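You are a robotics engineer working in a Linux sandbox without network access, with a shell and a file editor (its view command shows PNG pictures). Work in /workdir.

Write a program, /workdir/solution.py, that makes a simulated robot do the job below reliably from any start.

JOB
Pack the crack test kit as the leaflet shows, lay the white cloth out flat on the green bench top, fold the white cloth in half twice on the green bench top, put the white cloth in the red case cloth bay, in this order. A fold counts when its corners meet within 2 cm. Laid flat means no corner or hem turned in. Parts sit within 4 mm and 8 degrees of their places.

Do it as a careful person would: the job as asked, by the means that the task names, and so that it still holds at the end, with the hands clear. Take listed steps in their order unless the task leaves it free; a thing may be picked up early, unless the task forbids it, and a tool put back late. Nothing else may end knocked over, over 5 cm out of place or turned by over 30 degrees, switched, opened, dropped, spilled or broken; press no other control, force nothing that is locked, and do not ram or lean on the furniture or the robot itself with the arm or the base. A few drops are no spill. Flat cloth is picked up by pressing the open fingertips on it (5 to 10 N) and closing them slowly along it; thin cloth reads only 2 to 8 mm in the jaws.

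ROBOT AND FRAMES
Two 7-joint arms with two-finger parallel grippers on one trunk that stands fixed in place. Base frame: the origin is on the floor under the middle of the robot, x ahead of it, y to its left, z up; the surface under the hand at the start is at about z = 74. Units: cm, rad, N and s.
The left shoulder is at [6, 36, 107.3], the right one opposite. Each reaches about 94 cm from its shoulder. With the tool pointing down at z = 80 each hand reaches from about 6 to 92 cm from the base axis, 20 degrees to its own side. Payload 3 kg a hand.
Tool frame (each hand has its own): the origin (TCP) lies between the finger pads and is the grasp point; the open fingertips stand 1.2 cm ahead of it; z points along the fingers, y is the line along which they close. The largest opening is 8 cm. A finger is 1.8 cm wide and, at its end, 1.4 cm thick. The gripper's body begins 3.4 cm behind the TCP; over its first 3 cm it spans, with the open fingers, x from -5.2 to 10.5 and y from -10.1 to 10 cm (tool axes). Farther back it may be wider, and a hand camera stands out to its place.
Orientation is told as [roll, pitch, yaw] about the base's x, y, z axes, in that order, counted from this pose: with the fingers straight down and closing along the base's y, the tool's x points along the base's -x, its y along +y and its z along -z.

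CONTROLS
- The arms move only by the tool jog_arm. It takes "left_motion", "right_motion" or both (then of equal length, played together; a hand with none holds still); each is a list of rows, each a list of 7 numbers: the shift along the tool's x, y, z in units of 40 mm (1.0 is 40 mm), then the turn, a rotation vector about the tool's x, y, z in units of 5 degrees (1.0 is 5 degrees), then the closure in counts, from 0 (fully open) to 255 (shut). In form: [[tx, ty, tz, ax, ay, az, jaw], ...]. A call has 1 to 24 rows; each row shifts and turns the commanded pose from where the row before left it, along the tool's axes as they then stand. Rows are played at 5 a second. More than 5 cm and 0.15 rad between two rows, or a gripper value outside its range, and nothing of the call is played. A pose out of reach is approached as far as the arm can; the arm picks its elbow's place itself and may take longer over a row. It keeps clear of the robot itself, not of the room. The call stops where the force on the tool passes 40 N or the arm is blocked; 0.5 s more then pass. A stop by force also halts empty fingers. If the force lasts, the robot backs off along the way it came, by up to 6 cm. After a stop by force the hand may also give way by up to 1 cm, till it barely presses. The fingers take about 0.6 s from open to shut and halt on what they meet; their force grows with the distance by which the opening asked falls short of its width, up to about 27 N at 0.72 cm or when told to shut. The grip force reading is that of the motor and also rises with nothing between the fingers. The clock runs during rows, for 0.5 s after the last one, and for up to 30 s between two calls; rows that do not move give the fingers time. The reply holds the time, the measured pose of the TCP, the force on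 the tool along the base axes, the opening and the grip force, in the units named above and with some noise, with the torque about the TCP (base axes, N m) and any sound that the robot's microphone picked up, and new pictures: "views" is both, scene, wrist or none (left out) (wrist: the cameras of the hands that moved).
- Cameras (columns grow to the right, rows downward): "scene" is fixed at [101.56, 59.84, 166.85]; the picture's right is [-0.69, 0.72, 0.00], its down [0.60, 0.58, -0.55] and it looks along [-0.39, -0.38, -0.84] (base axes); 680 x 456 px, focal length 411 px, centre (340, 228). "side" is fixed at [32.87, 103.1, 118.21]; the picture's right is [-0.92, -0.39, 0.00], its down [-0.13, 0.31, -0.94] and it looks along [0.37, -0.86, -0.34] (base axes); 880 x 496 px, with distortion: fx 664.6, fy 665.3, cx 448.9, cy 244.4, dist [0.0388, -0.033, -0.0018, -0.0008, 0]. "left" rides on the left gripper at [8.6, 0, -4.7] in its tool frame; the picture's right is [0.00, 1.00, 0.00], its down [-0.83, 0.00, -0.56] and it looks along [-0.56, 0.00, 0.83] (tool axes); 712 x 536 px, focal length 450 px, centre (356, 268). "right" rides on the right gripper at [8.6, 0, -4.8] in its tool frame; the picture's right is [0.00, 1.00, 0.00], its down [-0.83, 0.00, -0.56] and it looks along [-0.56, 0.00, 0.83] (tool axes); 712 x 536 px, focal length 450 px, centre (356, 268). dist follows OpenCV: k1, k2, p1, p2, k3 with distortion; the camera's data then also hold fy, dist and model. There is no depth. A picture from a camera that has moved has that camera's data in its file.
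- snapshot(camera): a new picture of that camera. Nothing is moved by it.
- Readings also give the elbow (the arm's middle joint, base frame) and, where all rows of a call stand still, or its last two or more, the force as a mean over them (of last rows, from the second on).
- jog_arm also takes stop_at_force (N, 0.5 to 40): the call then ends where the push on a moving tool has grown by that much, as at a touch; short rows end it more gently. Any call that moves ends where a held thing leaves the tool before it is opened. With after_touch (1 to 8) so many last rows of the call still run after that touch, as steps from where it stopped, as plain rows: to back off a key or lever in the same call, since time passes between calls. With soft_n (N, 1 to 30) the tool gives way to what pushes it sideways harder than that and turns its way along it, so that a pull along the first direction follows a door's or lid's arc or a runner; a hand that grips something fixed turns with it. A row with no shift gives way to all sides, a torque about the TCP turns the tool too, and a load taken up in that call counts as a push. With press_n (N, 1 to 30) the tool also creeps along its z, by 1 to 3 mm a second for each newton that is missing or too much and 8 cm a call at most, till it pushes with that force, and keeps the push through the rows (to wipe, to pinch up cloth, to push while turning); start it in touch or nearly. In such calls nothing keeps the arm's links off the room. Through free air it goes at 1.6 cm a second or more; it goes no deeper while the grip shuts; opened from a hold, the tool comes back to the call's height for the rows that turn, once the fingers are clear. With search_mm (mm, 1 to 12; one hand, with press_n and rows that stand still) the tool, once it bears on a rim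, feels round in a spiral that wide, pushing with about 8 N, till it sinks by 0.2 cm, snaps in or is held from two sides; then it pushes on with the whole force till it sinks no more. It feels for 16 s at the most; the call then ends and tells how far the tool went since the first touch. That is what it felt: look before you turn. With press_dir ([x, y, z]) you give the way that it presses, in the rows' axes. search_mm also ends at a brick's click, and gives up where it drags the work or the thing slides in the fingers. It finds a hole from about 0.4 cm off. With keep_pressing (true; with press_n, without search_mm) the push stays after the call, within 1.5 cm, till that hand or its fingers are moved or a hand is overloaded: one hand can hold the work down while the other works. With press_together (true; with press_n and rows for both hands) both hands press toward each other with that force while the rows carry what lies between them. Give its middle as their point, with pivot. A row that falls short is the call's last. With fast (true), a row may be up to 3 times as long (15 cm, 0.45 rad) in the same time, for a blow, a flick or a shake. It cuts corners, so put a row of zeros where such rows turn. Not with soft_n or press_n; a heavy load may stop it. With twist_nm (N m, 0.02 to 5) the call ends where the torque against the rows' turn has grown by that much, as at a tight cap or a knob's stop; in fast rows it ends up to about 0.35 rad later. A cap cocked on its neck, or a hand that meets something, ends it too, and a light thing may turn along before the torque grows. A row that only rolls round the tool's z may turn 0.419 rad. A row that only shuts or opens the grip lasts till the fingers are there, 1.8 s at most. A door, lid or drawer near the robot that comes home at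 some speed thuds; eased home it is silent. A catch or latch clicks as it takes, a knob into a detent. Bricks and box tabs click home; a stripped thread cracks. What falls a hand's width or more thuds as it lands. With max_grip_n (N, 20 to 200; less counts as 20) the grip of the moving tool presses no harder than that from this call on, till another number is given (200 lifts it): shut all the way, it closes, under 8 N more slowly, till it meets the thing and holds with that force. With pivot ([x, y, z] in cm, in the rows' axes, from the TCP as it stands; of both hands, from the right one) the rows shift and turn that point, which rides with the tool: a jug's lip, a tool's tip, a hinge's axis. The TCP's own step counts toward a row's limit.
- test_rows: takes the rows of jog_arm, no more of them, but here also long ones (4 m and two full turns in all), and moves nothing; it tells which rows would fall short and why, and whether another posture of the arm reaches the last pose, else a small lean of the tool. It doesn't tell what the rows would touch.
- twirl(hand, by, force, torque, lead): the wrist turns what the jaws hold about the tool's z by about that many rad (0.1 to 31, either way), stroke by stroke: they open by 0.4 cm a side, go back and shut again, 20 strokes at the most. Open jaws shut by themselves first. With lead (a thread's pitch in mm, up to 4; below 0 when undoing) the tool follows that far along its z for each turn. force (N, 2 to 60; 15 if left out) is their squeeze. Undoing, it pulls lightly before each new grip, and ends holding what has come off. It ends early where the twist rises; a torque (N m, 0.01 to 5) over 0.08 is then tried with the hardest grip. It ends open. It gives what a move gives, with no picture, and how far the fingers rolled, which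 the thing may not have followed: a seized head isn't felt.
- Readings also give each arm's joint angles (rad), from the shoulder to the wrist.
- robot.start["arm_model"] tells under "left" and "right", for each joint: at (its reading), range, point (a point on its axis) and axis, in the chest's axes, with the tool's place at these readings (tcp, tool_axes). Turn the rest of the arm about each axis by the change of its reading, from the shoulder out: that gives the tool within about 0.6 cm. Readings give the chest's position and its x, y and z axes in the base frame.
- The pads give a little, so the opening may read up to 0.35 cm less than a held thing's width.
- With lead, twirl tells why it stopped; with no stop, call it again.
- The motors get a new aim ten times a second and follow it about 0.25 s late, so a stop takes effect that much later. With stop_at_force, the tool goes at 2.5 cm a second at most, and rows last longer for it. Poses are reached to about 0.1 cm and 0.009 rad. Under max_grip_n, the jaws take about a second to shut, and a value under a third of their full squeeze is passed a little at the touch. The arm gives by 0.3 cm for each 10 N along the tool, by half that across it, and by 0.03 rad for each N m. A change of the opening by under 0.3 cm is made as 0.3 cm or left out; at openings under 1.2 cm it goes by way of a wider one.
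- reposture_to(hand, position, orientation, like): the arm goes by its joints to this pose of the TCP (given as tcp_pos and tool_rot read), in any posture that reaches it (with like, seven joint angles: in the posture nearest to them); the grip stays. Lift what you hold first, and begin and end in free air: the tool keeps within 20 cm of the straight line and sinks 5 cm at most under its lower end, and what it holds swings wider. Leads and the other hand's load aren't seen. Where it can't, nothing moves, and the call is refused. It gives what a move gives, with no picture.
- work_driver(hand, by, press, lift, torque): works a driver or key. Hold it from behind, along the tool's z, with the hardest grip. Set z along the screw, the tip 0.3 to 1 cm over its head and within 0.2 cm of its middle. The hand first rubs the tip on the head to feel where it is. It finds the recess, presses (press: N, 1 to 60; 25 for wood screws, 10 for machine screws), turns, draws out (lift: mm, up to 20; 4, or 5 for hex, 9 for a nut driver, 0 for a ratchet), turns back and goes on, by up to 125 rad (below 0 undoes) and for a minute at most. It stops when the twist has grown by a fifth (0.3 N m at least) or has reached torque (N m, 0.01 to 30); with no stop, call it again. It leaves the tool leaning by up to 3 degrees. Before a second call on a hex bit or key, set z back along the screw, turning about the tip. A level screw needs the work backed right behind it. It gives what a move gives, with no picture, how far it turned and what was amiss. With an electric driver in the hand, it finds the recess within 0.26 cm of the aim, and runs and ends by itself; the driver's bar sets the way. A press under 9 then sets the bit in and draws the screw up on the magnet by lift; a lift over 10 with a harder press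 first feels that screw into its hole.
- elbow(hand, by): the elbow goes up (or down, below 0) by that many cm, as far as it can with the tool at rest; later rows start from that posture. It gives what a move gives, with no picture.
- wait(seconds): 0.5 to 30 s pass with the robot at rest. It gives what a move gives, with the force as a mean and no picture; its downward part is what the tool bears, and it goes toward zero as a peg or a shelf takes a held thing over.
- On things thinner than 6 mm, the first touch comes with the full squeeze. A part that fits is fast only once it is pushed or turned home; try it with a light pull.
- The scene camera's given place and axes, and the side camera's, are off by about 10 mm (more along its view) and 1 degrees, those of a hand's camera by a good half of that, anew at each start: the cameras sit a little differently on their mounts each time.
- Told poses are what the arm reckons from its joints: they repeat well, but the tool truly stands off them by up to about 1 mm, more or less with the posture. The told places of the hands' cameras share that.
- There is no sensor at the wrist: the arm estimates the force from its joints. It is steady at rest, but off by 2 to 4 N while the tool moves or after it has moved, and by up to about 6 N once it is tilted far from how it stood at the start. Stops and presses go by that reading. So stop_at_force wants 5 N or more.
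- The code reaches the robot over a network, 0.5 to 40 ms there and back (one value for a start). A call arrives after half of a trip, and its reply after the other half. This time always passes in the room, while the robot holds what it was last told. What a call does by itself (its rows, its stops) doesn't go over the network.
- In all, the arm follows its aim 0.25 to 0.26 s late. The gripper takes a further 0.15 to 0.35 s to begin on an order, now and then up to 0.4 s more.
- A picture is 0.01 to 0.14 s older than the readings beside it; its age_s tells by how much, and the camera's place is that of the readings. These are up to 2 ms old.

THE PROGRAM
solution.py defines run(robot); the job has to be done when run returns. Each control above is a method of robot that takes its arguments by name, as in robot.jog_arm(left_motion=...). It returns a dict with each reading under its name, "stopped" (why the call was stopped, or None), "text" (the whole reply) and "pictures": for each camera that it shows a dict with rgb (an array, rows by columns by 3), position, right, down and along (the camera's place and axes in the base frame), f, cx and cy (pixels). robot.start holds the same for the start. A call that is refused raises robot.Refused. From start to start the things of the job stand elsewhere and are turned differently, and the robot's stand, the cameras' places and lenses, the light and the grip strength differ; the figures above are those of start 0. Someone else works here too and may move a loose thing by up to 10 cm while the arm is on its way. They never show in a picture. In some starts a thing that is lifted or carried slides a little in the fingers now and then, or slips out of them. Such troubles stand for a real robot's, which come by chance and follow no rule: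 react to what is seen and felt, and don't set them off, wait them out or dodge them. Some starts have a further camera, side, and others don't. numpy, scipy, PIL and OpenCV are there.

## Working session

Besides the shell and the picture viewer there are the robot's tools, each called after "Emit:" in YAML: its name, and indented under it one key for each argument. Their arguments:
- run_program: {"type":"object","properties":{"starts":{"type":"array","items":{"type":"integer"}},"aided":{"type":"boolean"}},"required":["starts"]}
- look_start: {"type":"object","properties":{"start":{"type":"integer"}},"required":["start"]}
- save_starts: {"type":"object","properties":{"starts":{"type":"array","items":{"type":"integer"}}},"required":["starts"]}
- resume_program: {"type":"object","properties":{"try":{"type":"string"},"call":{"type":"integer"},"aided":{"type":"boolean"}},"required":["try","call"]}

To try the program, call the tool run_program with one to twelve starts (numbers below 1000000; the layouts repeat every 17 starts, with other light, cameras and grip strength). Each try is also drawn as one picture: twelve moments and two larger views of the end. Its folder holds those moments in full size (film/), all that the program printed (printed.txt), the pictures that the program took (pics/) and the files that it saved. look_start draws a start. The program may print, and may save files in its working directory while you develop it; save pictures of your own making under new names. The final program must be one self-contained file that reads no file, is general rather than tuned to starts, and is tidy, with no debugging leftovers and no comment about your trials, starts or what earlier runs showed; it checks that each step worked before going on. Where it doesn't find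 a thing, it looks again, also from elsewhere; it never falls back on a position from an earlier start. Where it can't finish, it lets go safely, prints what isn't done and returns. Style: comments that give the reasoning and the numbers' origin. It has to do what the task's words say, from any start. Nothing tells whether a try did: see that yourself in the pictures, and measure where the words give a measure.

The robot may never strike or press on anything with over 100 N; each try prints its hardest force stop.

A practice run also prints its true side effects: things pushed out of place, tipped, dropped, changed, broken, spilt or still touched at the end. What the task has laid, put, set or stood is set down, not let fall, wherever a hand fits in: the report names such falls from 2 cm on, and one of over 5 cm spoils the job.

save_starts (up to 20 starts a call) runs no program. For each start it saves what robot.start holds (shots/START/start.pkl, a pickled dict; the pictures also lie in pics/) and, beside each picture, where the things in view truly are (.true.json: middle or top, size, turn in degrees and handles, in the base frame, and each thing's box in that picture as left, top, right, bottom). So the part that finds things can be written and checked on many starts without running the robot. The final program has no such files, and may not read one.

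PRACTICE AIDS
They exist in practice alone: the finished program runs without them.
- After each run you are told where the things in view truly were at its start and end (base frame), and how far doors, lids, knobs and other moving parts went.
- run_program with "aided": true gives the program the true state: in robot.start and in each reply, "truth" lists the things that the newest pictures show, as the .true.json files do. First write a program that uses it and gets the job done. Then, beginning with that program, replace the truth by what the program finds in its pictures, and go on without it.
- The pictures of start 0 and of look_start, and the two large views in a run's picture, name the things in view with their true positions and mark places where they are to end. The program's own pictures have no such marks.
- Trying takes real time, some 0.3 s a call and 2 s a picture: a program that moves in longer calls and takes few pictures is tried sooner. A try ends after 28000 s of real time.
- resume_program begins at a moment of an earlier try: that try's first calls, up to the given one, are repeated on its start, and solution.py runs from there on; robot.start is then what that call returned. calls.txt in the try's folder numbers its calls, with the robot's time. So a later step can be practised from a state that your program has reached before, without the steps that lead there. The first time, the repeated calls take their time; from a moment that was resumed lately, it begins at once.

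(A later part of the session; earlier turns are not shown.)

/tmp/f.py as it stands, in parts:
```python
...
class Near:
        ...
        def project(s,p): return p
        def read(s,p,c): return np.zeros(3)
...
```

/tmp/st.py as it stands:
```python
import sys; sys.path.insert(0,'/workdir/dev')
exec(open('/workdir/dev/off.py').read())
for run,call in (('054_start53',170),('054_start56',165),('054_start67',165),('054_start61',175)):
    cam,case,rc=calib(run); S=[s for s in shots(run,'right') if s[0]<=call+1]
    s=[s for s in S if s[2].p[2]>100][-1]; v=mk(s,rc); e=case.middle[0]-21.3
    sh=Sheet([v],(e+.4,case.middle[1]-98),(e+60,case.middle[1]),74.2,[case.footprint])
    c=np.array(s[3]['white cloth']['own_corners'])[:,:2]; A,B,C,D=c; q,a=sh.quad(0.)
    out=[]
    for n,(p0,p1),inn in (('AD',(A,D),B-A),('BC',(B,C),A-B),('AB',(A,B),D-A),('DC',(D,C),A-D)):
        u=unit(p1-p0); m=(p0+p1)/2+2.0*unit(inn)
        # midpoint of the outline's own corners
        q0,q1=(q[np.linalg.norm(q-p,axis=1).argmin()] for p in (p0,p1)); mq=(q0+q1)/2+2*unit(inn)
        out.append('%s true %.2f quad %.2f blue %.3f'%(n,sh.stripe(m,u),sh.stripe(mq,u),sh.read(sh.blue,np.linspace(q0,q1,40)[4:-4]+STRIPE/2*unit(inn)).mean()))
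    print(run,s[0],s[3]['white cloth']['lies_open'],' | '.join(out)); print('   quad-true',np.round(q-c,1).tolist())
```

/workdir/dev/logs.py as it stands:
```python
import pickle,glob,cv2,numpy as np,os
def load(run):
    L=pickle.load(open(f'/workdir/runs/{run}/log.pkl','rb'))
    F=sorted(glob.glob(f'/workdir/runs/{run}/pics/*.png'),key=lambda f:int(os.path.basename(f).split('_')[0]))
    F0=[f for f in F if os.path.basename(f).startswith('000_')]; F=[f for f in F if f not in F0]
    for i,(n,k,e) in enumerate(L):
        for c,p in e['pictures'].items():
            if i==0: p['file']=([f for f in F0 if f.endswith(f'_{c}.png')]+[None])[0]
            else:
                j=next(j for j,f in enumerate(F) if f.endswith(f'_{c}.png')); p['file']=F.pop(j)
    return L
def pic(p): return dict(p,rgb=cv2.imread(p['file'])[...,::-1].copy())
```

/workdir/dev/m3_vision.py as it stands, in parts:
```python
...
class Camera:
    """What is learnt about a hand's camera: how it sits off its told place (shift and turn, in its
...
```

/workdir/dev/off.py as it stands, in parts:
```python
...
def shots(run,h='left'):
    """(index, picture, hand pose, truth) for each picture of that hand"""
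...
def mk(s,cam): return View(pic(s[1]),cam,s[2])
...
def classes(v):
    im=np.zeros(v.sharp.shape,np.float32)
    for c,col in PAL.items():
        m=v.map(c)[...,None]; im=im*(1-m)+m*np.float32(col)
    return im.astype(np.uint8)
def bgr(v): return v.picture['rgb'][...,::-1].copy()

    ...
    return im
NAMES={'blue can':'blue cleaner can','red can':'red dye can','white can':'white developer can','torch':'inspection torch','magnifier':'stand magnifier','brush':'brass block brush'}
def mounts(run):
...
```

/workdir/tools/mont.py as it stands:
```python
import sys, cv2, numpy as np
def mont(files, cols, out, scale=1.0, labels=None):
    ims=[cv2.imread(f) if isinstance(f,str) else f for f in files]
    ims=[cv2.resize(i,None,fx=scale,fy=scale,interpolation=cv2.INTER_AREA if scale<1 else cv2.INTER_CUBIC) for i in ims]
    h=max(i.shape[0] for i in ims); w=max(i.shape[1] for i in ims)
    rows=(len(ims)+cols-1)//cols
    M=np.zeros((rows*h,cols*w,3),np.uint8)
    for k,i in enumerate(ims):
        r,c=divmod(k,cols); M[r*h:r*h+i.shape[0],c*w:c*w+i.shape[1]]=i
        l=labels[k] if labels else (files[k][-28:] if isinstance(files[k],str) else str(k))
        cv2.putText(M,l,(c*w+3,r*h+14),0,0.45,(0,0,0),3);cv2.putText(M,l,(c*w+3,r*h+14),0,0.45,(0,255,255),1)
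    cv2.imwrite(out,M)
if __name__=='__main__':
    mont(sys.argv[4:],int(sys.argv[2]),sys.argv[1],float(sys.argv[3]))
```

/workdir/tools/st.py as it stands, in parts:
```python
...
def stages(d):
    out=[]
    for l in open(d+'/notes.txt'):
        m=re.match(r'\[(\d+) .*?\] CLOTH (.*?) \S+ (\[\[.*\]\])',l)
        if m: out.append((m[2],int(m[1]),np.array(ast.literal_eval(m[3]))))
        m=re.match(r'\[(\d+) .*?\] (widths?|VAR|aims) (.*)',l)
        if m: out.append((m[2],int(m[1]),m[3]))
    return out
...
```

```bash
cd /workdir; sed -n 1,200p runs/063_start131/notes.txt | cut -c1-220 | tail -50
```

```text
[109 182s] find_in_fingers (magnifier[58.5, 23.71, 79.37] up[-0.04, 0.03, 1.0] 0.15 False) -> (magnifier[58.56, 23.67, 79.33] up[-0.04, 0.02, 1.0] 0.56)
[109 182s] Case.fitted  -> (case[60.52, 34.91] 0.003 0.92)
[112 186s] STOP stopped in row 3 (left hand): the force on the tool changed by as much as was asked; the commanded pose now lies on the row's line, as far along as the tool got
[116 191s] lower_into  -> True
[119 194s] is_there  -> True
[119 194s] transfer  -> True
[121 197s] plan_transfer  -> (0.39 P[55.2, 5.8, 76.3] y0.24 t0.00 r0.00 g4.1 P[49.7, 23.6, 78.0] y0.00 t0.00 r0.00 g3.3)
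[128 206s] find_in_fingers (brush[55.13, 5.84, 76.96]y0.25 0.10 False) -> (brush[55.24, 5.83, 76.89]y0.25 0.59)
[128 206s] take  -> (brush[55.24, 5.83, 76.89]y0.25 -)
[129 208s] STOP stopped in row 4 (left hand): the held thing left the tool; the commanded pose is now the measured one
[131 211s] transfer  -> False
[135 216s] is_there  -> False
[139 222s] is_perched  -> False
[139 222s] is_perched  -> False
[139 222s] is_there  -> False
[145 232s] search_part  -> (brush[52.69, 15.76, 74.0]y0.48 0.45)
[145 232s] search_part  -> (brush[50.76, 18.52, 75.26]y-2.61 up[0.51, -0.86, 0.0] 0.70)
[145 232s] search_part  -> (brush[51.88, 16.56, 77.9]y-1.84 up[-0.26, -0.96, 0.0] 0.44)
[145 232s] search_part  -> (brush[52.16, 16.17, 77.97]y0.55 up[0.0, -0.0, -1.0] 0.58)
[145 232s] find_again  -> None
[149 248s] STOP stopped in row 8 (left hand): the force on the tool changed by as much as was asked; the commanded pose now lies on the row's line, as far along as the tool got
[151 253s] rub_brush  -> None
[151 253s] turn_brush (brush[50.76, 18.52, 75.26]y-2.61 up[0.51, -0.86, 0.0]) -> None
[155 258s] is_perched  -> False
[155 258s] is_perched  -> False
[155 258s] is_there  -> False
[161 269s] search_part  -> (brush[56.52, 9.04, 74.0]y0.55 0.29)
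[161 269s] search_part  -> (brush[53.97, 12.25, 75.26]y-2.47 up[0.62, -0.78, 0.0] 0.55)
[161 269s] search_part  -> (brush[55.15, 11.39, 77.9]y-0.23 up[0.97, -0.23, 0.0] 0.40)
[161 269s] search_part  -> (brush[55.55, 10.28, 77.97]y0.56 up[0.0, -0.0, -1.0] 0.66)
[161 269s] find_again  -> None
[165 288s] STOP stopped in row 15 (right hand): the force on the tool changed by as much as was asked; the commanded pose now lies on the row's line, as far along as the tool got
[167 293s] rub_brush  -> None
[167 293s] turn_brush (brush[55.55, 10.28, 77.97]y0.56 up[0.0, -0.0, -1.0]) -> None
[172 303s] is_perched  -> False
[172 303s] is_perched  -> False
[172 303s] is_there  -> False
[178 315s] search_part  -> (None 0.00)
[178 315s] search_part  -> (brush[58.54, 6.35, 75.26]y-2.81 up[0.33, -0.94, 0.0] 0.42)
[178 315s] search_part  -> (brush[59.24, 5.86, 77.9]y-0.08 up[1.0, -0.08, 0.0] 0.40)
[178 315s] search_part  -> (brush[59.34, 3.92, 77.97]y0.70 up[0.0, -0.0, -1.0] 0.43)
[186 333s] search_part  -> (None 0.00)
[186 333s] search_part  -> (brush[58.42, 6.39, 75.26]y-2.82 up[0.31, -0.95, 0.0] 0.39)
[186 333s] search_part  -> (brush[60.77, 3.43, 77.9]y1.38 up[0.19, 0.98, 0.0] 0.36)
[186 333s] search_part  -> (None 0.00)
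[192 348s] search_part  -> (None 0.00)
[192 348s] search_part  -> (brush[60.82, 2.79, 75.26]y0.83 up[-0.74, 0.67, 0.0] 0.39)
[192 348s] search_part  -> (brush[59.66, 2.59, 77.9]y2.13 up[-0.53, 0.85, 0.0] 0.36)
[192 348s] search_part  -> (None 0.00)
[192 348s] RAISED pack not to be seen: brush
```

```bash
cd /workdir && python3 tools/st.py 063 | cut -c1-200; python3 - <<'E'
import sys; sys.path.insert(0,'/workdir/dev')
from logs import *
L=load('063_start132')
for t in L[259][2]['truth']:
    if 'cloth' in t['name']: print(t)
E
cat /tmp/g3.py | head -60
```

```text
131 flip1 !pack
132 flip0 packe
     w 0.23 0.24  232 hanging   A-D (-0.9  0.4  0.9) B-C (-0.8  0.8  0.2)  239 strip     A-D ( 0.5  0.3  0.1) B-C (-0.4  1.1  0.2)
  252 before    A-D (-0.3  0.5  0.1) B-C (-1.1 -0.3  0.3) len 37.2 37.9     w 0.33 0.44
  262 hanging    A( 0.4  0.1) D(-0.5  0.5) C(-0.7  0.1) B( 0.7 -0.6) 2.6
  269 square     A(-0.0  0.1) D(-0.8  0.5) C(-0.4 -0.1) B( 1.2 -0.6) 2.3
  288 bay pinch  A( 0.6 -0.1) D(-0.1  0.4) C(-1.0  0.1) B( 0.7 -0.4) 1.8     w 0.44 4.20 10  291 bay landed A( 0.8 -0.4) D( 0.1  0.2) C(-1.4  0.2) B( 0.4 -0.2) 2.2
  299 dropped    A( 0.8 -0.4) D( 0.1  0.2) C(-1.4  0.2) B( 0.4 -0.2) 2.2
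  310 bay        A(-0.1  0.3) D( 0.4  0.1) C(-1.1  0.1) B( 0.7 -0.3) 1.9
133 flip1 packe
     w 0.25 0.25  173 hanging   A-D (-1.1  0.5  1.2) B-C (-0.6  1.0  0.0)  180 strip     A-D ( 0.9  0.4  0.1) B-C (-0.5  1.1  0.2)
  194 before    A-D ( 0.4 -0.9  0.1) B-C ( 1.1  0.5  0.2) len 36.9 37.6     w 0.45 0.39
  204 hanging    A(-1.0 -0.5) D(-0.5  0.2) C(-0.3 -0.7) B( 1.7  0.9) 3.8
  212 square     A(-0.7 -0.6) D(-0.2 -0.3) C(-0.3 -0.1) B( 1.3  0.9) 2.6
  230 bay pinch  A(-0.8 -0.4) D(-0.3 -0.2) C(-0.3 -0.0) B( 1.4  0.7) 2.6     w 0.39 4.20 10  233 bay landed A(-1.8 -0.2) D(-0.1 -0.2) C( 0.1 -0.2) B( 1.7  0.5) 3.6
  239 bay        A(-1.8 -0.3) D(-0.1 -0.2) C( 0.1 -0.2) B( 1.7  0.6) 3.6
134 flip0 packe
     w 0.25 0.25  184 hanging   A-D (-0.9  0.7  1.1) B-C (-0.7  1.2 -0.2)  191 strip     A-D ( 1.1  0.6  0.0) B-C (-0.5  1.1  0.2)
  204 before    A-D (-0.5  1.0  0.0) B-C (-1.0 -0.4  0.3) len 37.3 37.7     w 0.32 0.47
  213 hanging    A( 0.4 -0.0) D(-0.8  0.5) C(-0.8  0.3) B( 1.1 -0.7) 2.7
  220 square     A(-0.0  0.2) D(-0.7  0.5) C(-0.4 -0.0) B( 1.2 -0.5) 2.1
  238 bay pinch  A(-0.1  0.1) D(-0.7  0.5) C(-0.4  0.1) B( 1.1 -0.5) 2.1     w 0.25 4.20 10  251 bay pinch  A( 0.9 -0.4) D( 0.4  0.0) C(-1.5  0.4) B( 0.1 -0.2) 2.6     w 0.36 5.40 10  254 bay landed A
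  260 bay        A( 1.8 -0.9) D( 1.5 -0.4) C(-1.9  0.9) B(-1.4  0.4) 4.1
135 flip1 packe
136 flip0 packe
     w 0.26 0.26  186 hanging   A-D (-0.6  0.3  0.9) B-C (-0.3  1.1 -0.3)  193 strip     A-D ( 0.9  0.3  0.1) B-C (-0.4  1.0  0.2)
  206 before    A-D (-0.3  0.9  0.1) B-C (-1.0 -0.4  0.3) len 37.3 37.9     w 0.42 0.45
  215 hanging    A( 0.3 -0.4) D(-0.7  0.3) C(-0.7  0.7) B( 1.0 -0.5) 2.3
  222 square     A(-0.0 -0.4) D(-0.6 -0.1) C(-0.5  0.8) B( 1.2 -0.3) 2.0
  240 bay pinch  A( 0.4 -0.7) D(-0.8  0.0) C(-0.7  0.9) B( 1.0 -0.3) 2.1     w 0.99 4.20 10  243 bay landed A( 2.7 -2.9) D(-1.2  1.1) C(-0.9  1.5) B(-0.5  0.3) 6.2
  249 dropped    A( 2.7 -3.0) D(-1.2  1.1) C(-0.9  1.5) B(-0.5  0.3) 6.2
  260 dropped    A( 3.5 -3.5) D(-1.2  0.7) C(-1.2  2.1) B(-0.9  0.8) 7.6
  271 dropped    A( 4.1 -3.8) D(-1.1  0.4) C(-1.5  2.3) B(-1.3  1.1) 8.5
137 flip1 packe
     w 0.28 0.25  178 hanging   A-D (-1.1  0.2  0.9) B-C (-0.8  0.8 -0.1)  185 strip     A-D ( 0.8  0.4  0.1) B-C (-0.3  0.9  0.3)
  199 before    A-D ( 0.4 -0.8  0.1) B-C ( 0.9  0.4  0.3) len 37.1 37.6     w 0.45 0.36
  208 hanging    A(-0.4 -0.2) D(-0.9 -0.4) C(-0.7 -0.5) B( 1.8  1.0) 3.3
  216 square     A( 0.1  0.2) D(-0.5 -0.4) C(-0.6 -0.4) B( 0.8  0.5) 1.7
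  234 bay pinch  A( 0.2  0.3) D(-0.5 -0.3) C(-0.6 -0.4) B( 0.8  0.5) 1.7     w 0.98 4.20 10  237 bay landed A(-0.3  0.3) D(-0.5 -0.1) C(-0.6 -0.4) B( 1.4  0.3) 2.2
  243 bay        A(-0.3  0.3) D(-0.6 -0.1) C(-0.6 -0.4) B( 1.4  0.3) 2.2
138 flip0 packe
     w 0.29 0.23  179 hanging   A-D (-1.2  0.2  0.6) B-C (-0.8  0.8 -0.2)  186 strip     A-D ( 0.8  0.4  0.3) B-C (-0.4  1.0  0.3)
  199 before    A-D (-0.4  0.8  0.3) B-C (-0.9 -0.3  0.3) len 37.3 37.7     w 0.34 1.07
  208 hanging    A(-0.8  1.5) D(-1.0  1.2) C( 0.2 -1.0) B( 1.7 -1.7) 5.5
  215 square     A(-1.1  0.7) D(-1.2  0.9) C( 0.5 -0.4) B( 1.8 -1.1) 3.6
  233 bay pinch  A(-1.0  0.7) D(-1.3  0.9) C( 0.4 -0.5) B( 1.8 -1.2) 3.7     w 0.31 4.20 10  236 bay landed A( 0.0 -0.5) D(-1.0  0.9) C(-0.2 -0.0) B( 1.2 -0.2) 2.5
  242 bay        A(-0.1 -0.5) D(-1.1  0.9) C(-0.2 -0.0) B( 1.2 -0.2) 2.6
139 flip1 packe
     w 0.24 0.24  200 hanging   A-D (-0.5  0.4  1.0) B-C (-1.1  0.9  0.2)  207 strip     A-D ( 0.7  0.5  0.0) B-C (-0.3  1.0  0.4)
  223 before    A-D ( 0.5 -0.7  0.0) B-C ( 1.1  0.5  0.3) len 37.1 37.7     w 0.58 0.31
  233 hanging    A(-0.5 -0.2) D(-0.6 -0.2) C(-0.7 -0.6) B( 1.6  1.0) 3.1
  240 square     A(-0.1 -0.4) D(-0.5 -0.6) C(-0.4  0.0) B( 1.1  0.8) 2.2
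  258 bay pinch  A(-0.1 -0.2) D(-0.5 -0.5) C(-0.5  0.1) B( 1.2  0.8) 2.3     w 0.31 4.20 10  261 bay landed A(-0.7 -0.1) D(-0.3 -0.8) C(-0.4 -0.1) B( 1.3  0.9) 2.4
  267 bay        A(-0.7 -0.1) D(-0.2 -0.8) C(-0.3 -0.1) B( 1.2  0.9) 2.3
140 flip0 packe
     w 0.23 0.23  201 hanging   A-D ( 0.0  0.5  0.7) B-C (-1.6  0.7 -0.1)  208 strip     A-D ( 0.7  0.4  0.0) B-C (-0.3  0.9  0.3)
  221 before    A-D (-0.4  0.7  0.1) B-C (-0.9 -0.3  0.3) len 37.3 37.7     w 0.34 0.42
  230 hanging    A(-0.7  1.1) D(-0.7  0.8) C(-0.3 -0.4) B( 1.7 -1.6) 4.0
  237 square     A(-0.7  0.8) D(-0.8  0.9) C(-0.1 -0.4) B( 1.6 -1.3) 3.3
  255 bay pinch  A(-0.5  0.7) D(-0.6  0.8) C(-0.3 -0.4) B( 1.3 -1.2) 2.8     w 0.36 4.20 10  258 bay landed A( 0.5  0.3) D( 0.2  0.5) C(-0.9 -0.2) B( 0.4 -0.6) 1.5
  264 bay        A( 0.5  0.3) D( 0.2  0.5) C(-0.9 -0.2) B( 0.4 -0.6) 1.5
141 flip1 packe
     w 0.22 0.22  220 hanging   A-D (-0.6  0.3  0.7) B-C (-1.2  0.6  0.0)  227 strip     A-D ( 0.5  0.2  0.1) B-C (-0.3  0.8  0.3)
  241 before    A-D ( 0.2 -0.5  0.1) B-C ( 0.8  0.4  0.3) len 37.2 37.8     w 0.44 0.33
  250 hanging    A(-1.3 -1.2) D(-1.5 -1.0) C( 0.5  0.8) B( 2.5  1.5) 5.7
  257 square     A(-0.8 -0.5) D(-1.2 -1.0) C( 0.3  0.4) B( 1.8  1.0) 3.6
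  276 bay pinch  A(-0.9 -0.5) D(-1.2 -0.9) C( 0.3  0.5) B( 1.8  0.9) 3.5     w 0.33 4.20 10  279 bay landed A(-1.7 -0.4) D(-1.2 -0.9) C( 0.8  0.5) B( 2.1  0.9) 4.0
  285 bay        A(-1.6 -0.4) D(-1.2 -0.9) C( 0.7  0.5) B( 2.2  0.9) 4.0
142 flip0 packe
     w 0.22 0.22  191 hanging   A-D (-0.1  0.8  1.0) B-C (-0.8  0.9  0.0)  198 strip     A-D ( 0.9  0.6 -0.1) B-C (-0.4  1.0  0.3)
  211 before    A-D (-0.5  1.0 -0.1) B-C (-1.0 -0.4  0.3) len 37.3 37.7     w 0.37 0.44
  220 hanging    A( 0.1  0.1) D(-0.6  0.5) C(-0.5  0.4) B( 1.1 -1.1) 2.6
  227 square     A(-0.1  0.1) D(-0.8  0.4) C(-0.4  0.3) B( 1.2 -0.9) 2.4
  245 bay pinch  A(-0.0  0.1) D(-0.7  0.4) C(-0.4  0.3) B( 1.2 -0.9) 2.4     w 0.41 4.20 10  248 bay landed A( 0.8 -0.1) D( 0.1  0.3) C(-1.0  0.4) B( 0.0 -0.6) 2.1
  254 bay        A( 0.8 -0.1) D( 0.1  0.3) C(-0.9  0.4) B( 0.1 -0.6) 2.0
{'name': 'white cloth', 'centre': [56.4, -17.9, 74.7], 'corners': [[41.8, -8.0, 75.5], [41.1, -26.0, 74.1], [71.3, -27.4, 74.1], [72.8, -9.3, 75.1]], 'top_z': 78.8, 'own_corners': [[40.9, -25.8, 74.1], [69.8, -27.8, 74.3], [71.3, -27.4, 74.1], [41.1, -26.0, 74.1]], 'lies_open': 0.42}
{'name': 'red case cloth bay', 'top': [45.9, 23.8, 74.4], 'size': [22.5, 23.0], 'yaw': -90.0}
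__name__='x'
exec(open('/workdir/dev/off.py').read())
sys.argv=['x','0']
from st import stages
import os
out=[]; ims=[]; grids=[]
for d in sorted(glob.glob('/workdir/runs/06[123]_start*')):
    for tag,n,c in stages(d):
        if tag=='flat':
            A,B,C,D=c[:,:2]; x=(D-C)/np.linalg.norm(D-C); R=np.array([[x[1],-x[0]],x]); out.append(((c[:,:2]-C)@R.T).ravel())
            if len(ims)<4 and '063' in d:
                run=os.path.basename(d); cam=Camera(); cam.mount=mounts(run)[1]
                s=[s for s in shots(run,'right') if s[0]<=n][-1]; v=mk(s,cam)
                g=lattice(np.arange(2,-40,-.05),np.arange(40,-2,-.05)).reshape(840,840,2)
                px=v.project(np.concatenate([C+g@R,np.full((840,840,1),74.2)],-1)).astype(np.float32)
                im=cv2.remap(bgr(v),px,None,cv2.INTER_CUBIC)
                for q in (c[:,:2]-C)@R.T: cv2.circle(im,(int((40-q[1])*20),int((2-q[0])*20)),3,(0,0,255),-1)
                ims.append(im)
out=np.array(out); print(np.median(out,0).reshape(4,2)); print(np.percentile(out,[10,90],axis=0))
cv2.imwrite('view/a.png',np.hstack(ims[:2]))
```

```bash
cd /workdir && cat > /tmp/h1.py <<'E'
import sys,glob,numpy as np,re
sys.path.insert(0,'/workdir/tools'); sys.argv=['x','0']
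from st import stages
np.set_printoptions(precision=1,suppress=True,linewidth=200,sign=' ')
for d in sorted(glob.glob('/workdir/runs/06[123]_start*')):
    S=stages(d); i=[k for k,s in enumerate(S) if s[0]=='strip']
    if not i: continue
    S=S[i[0]:]; j=[k for k,s in enumerate(S) if s[0]=='square']
    if not j: continue
    S=S[:j[0]+1]; last=lambda t:[s for s in S if s[0]==t][-1][2]
    try: b,p,q,w=last('before'),last('pinched'),last('square'),last('widths')
    except IndexError: continue
    flip=b[0,0]>b[1,0]
    # outer layer: A,B ; inner: D,C
    mv=(p-b)[:,:2]
    sg=1 if flip else -1
    outer=(mv[0]+mv[1])*sg; inner=(mv[3]+mv[2])*sg   # sum of both ends' moves: 0 if symmetric; + = toward the A-D end
    print(d[-11:],int(flip),'sum outer',outer,'inner',inner,'take-up %.1f %.1f'%(abs(mv[0,0]-mv[1,0]),abs(mv[3,0]-mv[2,0])),'w',w,'| A-B',(q[0]-q[1])[:2]*[1,sg],'D-C',(q[3]-q[2])[:2]*[1,sg],'%.1f'%max(np.linalg.norm((x-y)[:2]) for x in q for y in q))
E
python3 /tmp/h1.py
```

```text
61_start102 0 sum outer [ 0.4  1. ] inner [ 0.5  0.8] take-up 8.0 7.5 w 0.39 0.51 | A-B [-1.1 -0.3] D-C [-3.6 -3.2] 5.2
61_start103 0 sum outer [-0.2  1. ] inner [-0.   0.9] take-up 7.8 7.4 w 0.38 0.67 | A-B [-1.7 -0.4] D-C [-3.8 -3.4] 5.4
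61_start104 0 sum outer [-0.1  0.7] inner [-1.   0.5] take-up 8.5 8.2 w 0.59 0.45 | A-B [-2.3 -1.2] D-C [-0.2 -0.4] 2.6
61_start105 0 sum outer [ 0.3  0.7] inner [-0.   0.4] take-up 7.9 7.4 w 0.33 0.55 | A-B [-1.7 -0.5] D-C [-0.4 -0.5] 2.2
61_start107 0 sum outer [ 0.4  0.8] inner [-0.1  0.2] take-up 8.4 6.7 w 0.38 0.42 | A-B [-1.4  0.1] D-C [-1.8 -2.2] 4.8
61_start110 0 sum outer [-0.1 -0.8] inner [-0.3 -1.1] take-up 7.1 7.1 w 0.34 0.78 | A-B [-1.5 -0.1] D-C [-0.2  0.4] 1.7
61_start112 0 sum outer [-0.3 -0.3] inner [-0.4 -0.5] take-up 6.7 6.4 w 0.34 0.39 | A-B [-11.    1.5] D-C [ 1.  2.] 12.4
61_start113 0 sum outer [-0.2  0.1] inner [ 0.1 -0.2] take-up 7.2 7.1 w 0.38 0.41 | A-B [-0.5  1.4] D-C [ 0.3  1.2] 2.0
61_start115 0 sum outer [-0.4 -0.7] inner [-0.4 -0.9] take-up 6.4 6.2 w 0.34 0.46 | A-B [ 0.3  1.6] D-C [ 0.8  2.4] 3.2
61_start116 0 sum outer [-0.3 -0. ] inner [-0.4 -0. ] take-up 6.7 7.0 w 0.58 0.42 | A-B [-0.1 -0.1] D-C [ 1.   0.7] 1.9
61_start117 0 sum outer [ 0.3  0.1] inner [ 0. -0.] take-up 7.7 7.4 w 0.62 0.58 | A-B [-1. -0.] D-C [-0.3  0.5] 1.7
61_start118 0 sum outer [-0.3 -0.9] inner [-0.4 -1.1] take-up 7.3 7.6 w 0.34 0.38 | A-B [-0.4  1.7] D-C [ 0.4  2.3] 2.8
62_start119 1 sum outer [ 0.2 -0.1] inner [ 0.1  0.2] take-up 6.2 6.3 w 0.68 0.36 | A-B [-1.2 -2.3] D-C [ 0.3 -3.2] 4.6
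62_start120 1 sum outer [-1.8  0. ] inner [-2.2  0.2] take-up 4.6 4.6 w 0.40 0.46 | A-B [-0.2 -0.3] D-C [-6.5 -2.7] 7.0
62_start121 1 sum outer [-1.6 -0.3] inner [-1.8 -0.5] take-up 5.0 4.8 w 0.45 0.35 | A-B [ 1.7  2.3] D-C [ 1.6  2.4] 3.5
62_start122 1 sum outer [ 2.2 -1.2] inner [ 2.5 -1.2] take-up 5.0 4.9 w 0.63 0.38 | A-B [-1.   0.6] D-C [ 0.5  0.6] 1.9
62_start123 1 sum outer [-1.7  0. ] inner [ 0.2 -0.5] take-up 7.1 6.4 w 0.65 0.34 | A-B [ 10.6   8.1] D-C [ 9.2  7.7] 15.1
62_start124 1 sum outer [-2.1 -1.1] inner [-2.7 -1.5] take-up 7.7 7.3 w 0.75 0.70 | A-B [-10.   -0.9] D-C [-7.6 -2.1] 10.0
62_start125 1 sum outer [ 1.1  0.5] inner [ 0.4  1.2] take-up 8.1 7.6 w 0.48 0.42 | A-B [-10.2  -3.2] D-C [-2.7 -2. ] 10.9
62_start126 1 sum outer [-1.5  1.2] inner [ 0.5  0.4] take-up 7.7 7.5 w 0.62 0.39 | A-B [ 10.6   5.9] D-C [ 5.3  2.1] 12.1
62_start127 1 sum outer [ 0.6  0.1] inner [ 0.6  0.2] take-up 7.2 7.2 w 1.01 0.40 | A-B [ 1.   1.8] D-C [ 0.8  0.9] 2.6
62_start128 1 sum outer [ 0.2 -1.4] inner [ 0.3 -1.3] take-up 5.2 5.5 w 0.75 0.68 | A-B [-3.9 -2.9] D-C [-8.8 -1. ] 10.1
62_start129 1 sum outer [ 2.3 -1. ] inner [ 1.7 -0.8] take-up 6.9 5.9 w 0.60 0.33 | A-B [-9.6 -3.7] D-C [-7.6 -4.8] 11.0
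62_start130 1 sum outer [-0.9 -1.2] inner [-0.6 -1.6] take-up 2.9 2.2 w 0.73 0.43 | A-B [ 2.7 -4.2] D-C [ 1.1 -2.5] 5.5
63_start132 0 sum outer [ 0.   0.7] inner [-0.3  0.3] take-up 8.2 7.7 w 0.33 0.44 | A-B [-1.3 -0.7] D-C [-0.3 -0.6] 2.3
63_start133 1 sum outer [ 0.1  0.3] inner [-0.1  0. ] take-up 7.9 7.7 w 0.45 0.39 | A-B [-2.  -1.5] D-C [ 0.1 -0.2] 2.5
63_start134 0 sum outer [ 0.4  1.1] inner [ 0.1  0.7] take-up 8.4 7.5 w 0.32 0.47 | A-B [-1.2 -0.7] D-C [-0.3 -0.5] 2.1
63_start136 0 sum outer [ 0.1  0.4] inner [-0.3  0.2] take-up 8.1 7.5 w 0.42 0.45 | A-B [-1.2  0.1] D-C [-0.1  0.9] 2.0
63_start137 1 sum outer [ 0.3 -0.2] inner [ 0.4 -0.7] take-up 7.7 7.2 w 0.45 0.36 | A-B [-0.7 -0.3] D-C [ 0.1  0. ] 1.7
63_start138 0 sum outer [ 1.  -1.1] inner [ 0.8 -1.1] take-up 6.2 6.2 w 0.34 1.07 | A-B [-2.9 -1.8] D-C [-1.7 -1.3] 3.6
63_start139 1 sum outer [ 0.   0.1] inner [ 0.1  0. ] take-up 7.6 7.3 w 0.58 0.31 | A-B [-1.2 -1.2] D-C [-0.1 -0.6] 2.1
63_start140 0 sum outer [ 0.4  0.1] inner [-0. -0.] take-up 7.6 7.2 w 0.34 0.42 | A-B [-2.3 -2.1] D-C [-0.7 -1.3] 3.3
63_start141 1 sum outer [ 1.5 -0.8] inner [ 1.2 -1.1] take-up 6.5 6.2 w 0.44 0.33 | A-B [-2.6 -1.5] D-C [-1.5 -1.4] 3.6
63_start142 0 sum outer [ 0.1  0.1] inner [-0.1  0. ] take-up 7.9 7.7 w 0.37 0.44 | A-B [-1.3 -1. ] D-C [-0.4 -0.1] 2.4
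```

```bash
cd /workdir && cat > /tmp/h2.py <<'E'
__name__='x'
exec(open('/workdir/dev/off.py').read())
ims=[]
for run,lo,hi in (('063_start131',133,192),('054_start52',120,200),('054_start66',120,200),('047_start50',100,200)):
    try: S=shots(run)
    except Exception as e: print(run,e); continue
    cam=Camera(); k=0
    for s in S:
        t=s[3].get('brass block brush')
        if t and lo<=s[0]<=hi and t.get('tilt',0)>30:
            v=mk(s,cam); u=v.project(np.array(t['centre']))
            if 60<u[0]<650 and 60<u[1]<470 and k<(12 if '131' in run else 4):
                k+=1; im=bgr(v)[int(u[1])-60:int(u[1])+60,int(u[0])-60:int(u[0])+60]; c=classes(v)[int(u[1])-60:int(u[1])+60,int(u[0])-60:int(u[0])+60]
                im=cv2.resize(np.vstack([im,c]),None,fx=1.6,fy=1.6,interpolation=cv2.INTER_CUBIC); cv2.putText(im,'%s:%d'%(run[-3:],s[0]),(2,12),0,.45,(0,255,255),1); ims.append(im)
                print(run,s[0],t['centre'],t.get('tilt'),t.get('yaw'),t.get('size'))
ims+=[ims[0]*0]*(-len(ims)%8)
cv2.imwrite('view/a.png',np.vstack([np.hstack(ims[i:i+8]) for i in range(0,len(ims),8)]))
E
python3 /tmp/h2.py; python3 tools/slips.py 063 | head -20; cat dev/o5.py | head -40
```

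```text
063_start131 133 [52.1, 16.2, 76.0] 180 -59.0 [2.6, 8.0, 4.0]
063_start131 135 [52.1, 16.2, 76.0] 180 -59.0 [2.6, 8.0, 4.0]
063_start131 137 [52.1, 16.2, 76.0] 180 -59.0 [2.6, 8.0, 4.0]
063_start131 139 [52.1, 16.2, 76.0] 180 -59.0 [2.6, 8.0, 4.0]
063_start131 143 [52.1, 16.2, 76.0] 180 -59.0 [2.6, 8.0, 4.0]
063_start131 145 [52.1, 16.2, 76.0] 180 -59.0 [2.6, 8.0, 4.0]
063_start131 153 [55.5, 10.3, 76.0] 180 -58.0 [2.6, 8.0, 4.0]
063_start131 155 [55.5, 10.3, 76.0] 180 -58.0 [2.6, 8.0, 4.0]
063_start131 157 [55.5, 10.3, 76.0] 180 -58.0 [2.6, 8.0, 4.0]
063_start131 159 [55.5, 10.3, 76.0] 180 -58.0 [2.6, 8.0, 4.0]
063_start131 161 [55.5, 10.3, 76.0] 180 -58.0 [2.6, 8.0, 4.0]
063_start131 170 [59.0, 4.3, 76.0] 180 -57.0 [2.6, 8.0, 4.0]
054_start52 172 [44.9, -7.9, 75.3] 90 28.0 [2.6, 8.0, 4.0]
054_start52 174 [44.9, -7.9, 75.3] 90 28.0 [2.6, 8.0, 4.0]
054_start52 176 [44.9, -7.9, 75.3] 90 28.0 [2.6, 8.0, 4.0]
054_start52 182 [44.9, -7.9, 75.3] 90 28.0 [2.6, 8.0, 4.0]
054_start66 150 [62.1, 19.9, 75.3] 90 -69.0 [2.6, 8.0, 4.0]
054_start66 154 [62.1, 19.9, 75.3] 90 -69.0 [2.6, 8.0, 4.0]
054_start66 156 [62.1, 19.9, 75.3] 90 -69.0 [2.6, 8.0, 4.0]
054_start66 158 [62.1, 19.9, 75.3] 90 -69.0 [2.6, 8.0, 4.0]
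047_start50 153 [76.4, 7.2, 75.3] 90 -116.0 [2.6, 8.0, 4.0]
047_start50 155 [76.4, 7.2, 75.3] 90 -116.0 [2.6, 8.0, 4.0]
047_start50 161 [76.4, 7.2, 75.3] 90 -116.0 [2.6, 8.0, 4.0]
047_start50 165 [76.4, 7.2, 75.3] 90 -116.0 [2.6, 8.0, 4.0]
063_start131 34: cleaner can 0.4 (lift 4.5, 8s); 129: block brush 9.0 (lift 9.0, 3s); 150:MOVED  block brush 6.8; 166:MOVED  block brush 6.8
063_start132 148:MOVED  block brush 7.3
063_start133 32: cleaner can 0.4 (lift 7.0, 5s)
063_start134 
063_start135 37: cleaner can 0.4 (lift 0.8, 12s); 66:eveloper can 2.7 (lift 2.9, 2s)
063_start136 
063_start137 
063_start138 32: cleaner can 0.6 (lift 6.9, 5s); 50:red dye can 0.4 (lift 4.6, 6s)
063_start139 97:MOVED nd magnifier 6.1
063_start140 48:red dye can 9.0 (lift 9.0, 3s)
063_start141 30: cleaner can 2.9 (lift 3.0, 2s); 65:red dye can 0.4 (lift 4.6, 6s); 99:ection torch 9.0 (lift 9.0, 3s)
063_start142 
exec(open('/workdir/dev/off.py').read())
import json
def fake(s):
    T={}
    for c in ('scene','left','right'):
        j=json.load(open(f'/workdir/shots/{s}/pics/000_{c}.true.json'))
        for t in (j if isinstance(j,list) else j.get('things',j)): T[t['name']]=t
    w=Workplace.__new__(Workplace); c=np.array(T['red case']['centre'][:2]); w.case=Case(c,0.); w.unknown=[]; w.near_edge=c[0]-21.3
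    w.pockets=dict(zip(('white can','red can','blue can'),Case.CAN_POCKETS),**Case.SMALL_POCKETS)
    m=np.array(T['test kit leaflet']['centre'][:2]) if 'test kit leaflet' in T else c+[30,-3]
    w.leaflet=[Column(m+[k*1.35,0],74+(k+1)*5.3,(9.65-k*1.35,21)) for k in range(5)]
    w.parts={k.name:Part(k,at(T[NAMES[k.name]]['centre'],74),turn_z(wrap(math.radians(T[NAMES[k.name]]['yaw']+90),math.pi))) for k in KINDS}
    return w,T
if __name__=='__main__':
  for s in range(17):
    w,T=fake(s); txt=''
    for k in KINDS:
        p=plan_transfer(w,'left',w.parts[k.name],w.home(k)); txt+=' | %.1f t%.2f d%.1f'%(p[0],p[1].tilt,74+k.height-p[1].p[2]) if p else ' | NONE'
        if not p or p[0]>5:
            spot=Part(k,at(w.case.xy((-2,-30)),74),np.eye(3)); txt+=str([(lambda q:q and round(q[0],1))(plan_transfer(w,h,w.parts[k.name],spot)) for h in HANDS])
        w.parts[k.name]=w.home(k)
    print(s,txt)
  w,T=fake(2)
  for k in KINDS:
    w.parts[k.name]=w.home(k)
  for k in KINDS[2:5]:
    txt=''
    for ax,h in lying(k)[::6]:
        p=Part(k,at(w.case.xy((0,-30)),74+h)-ax[:,2]*sum(k.sections[0][:2])/2,ax); spot=Part(k,at(w.case.xy((-2,-32)),74),np.eye(3))
        txt+=' '+'/'.join((lambda q:'%.1f'%q[0] if q else '-')(plan_transfer(w,h,p,spot)) for h in HANDS)
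    print(k.name,txt)
```

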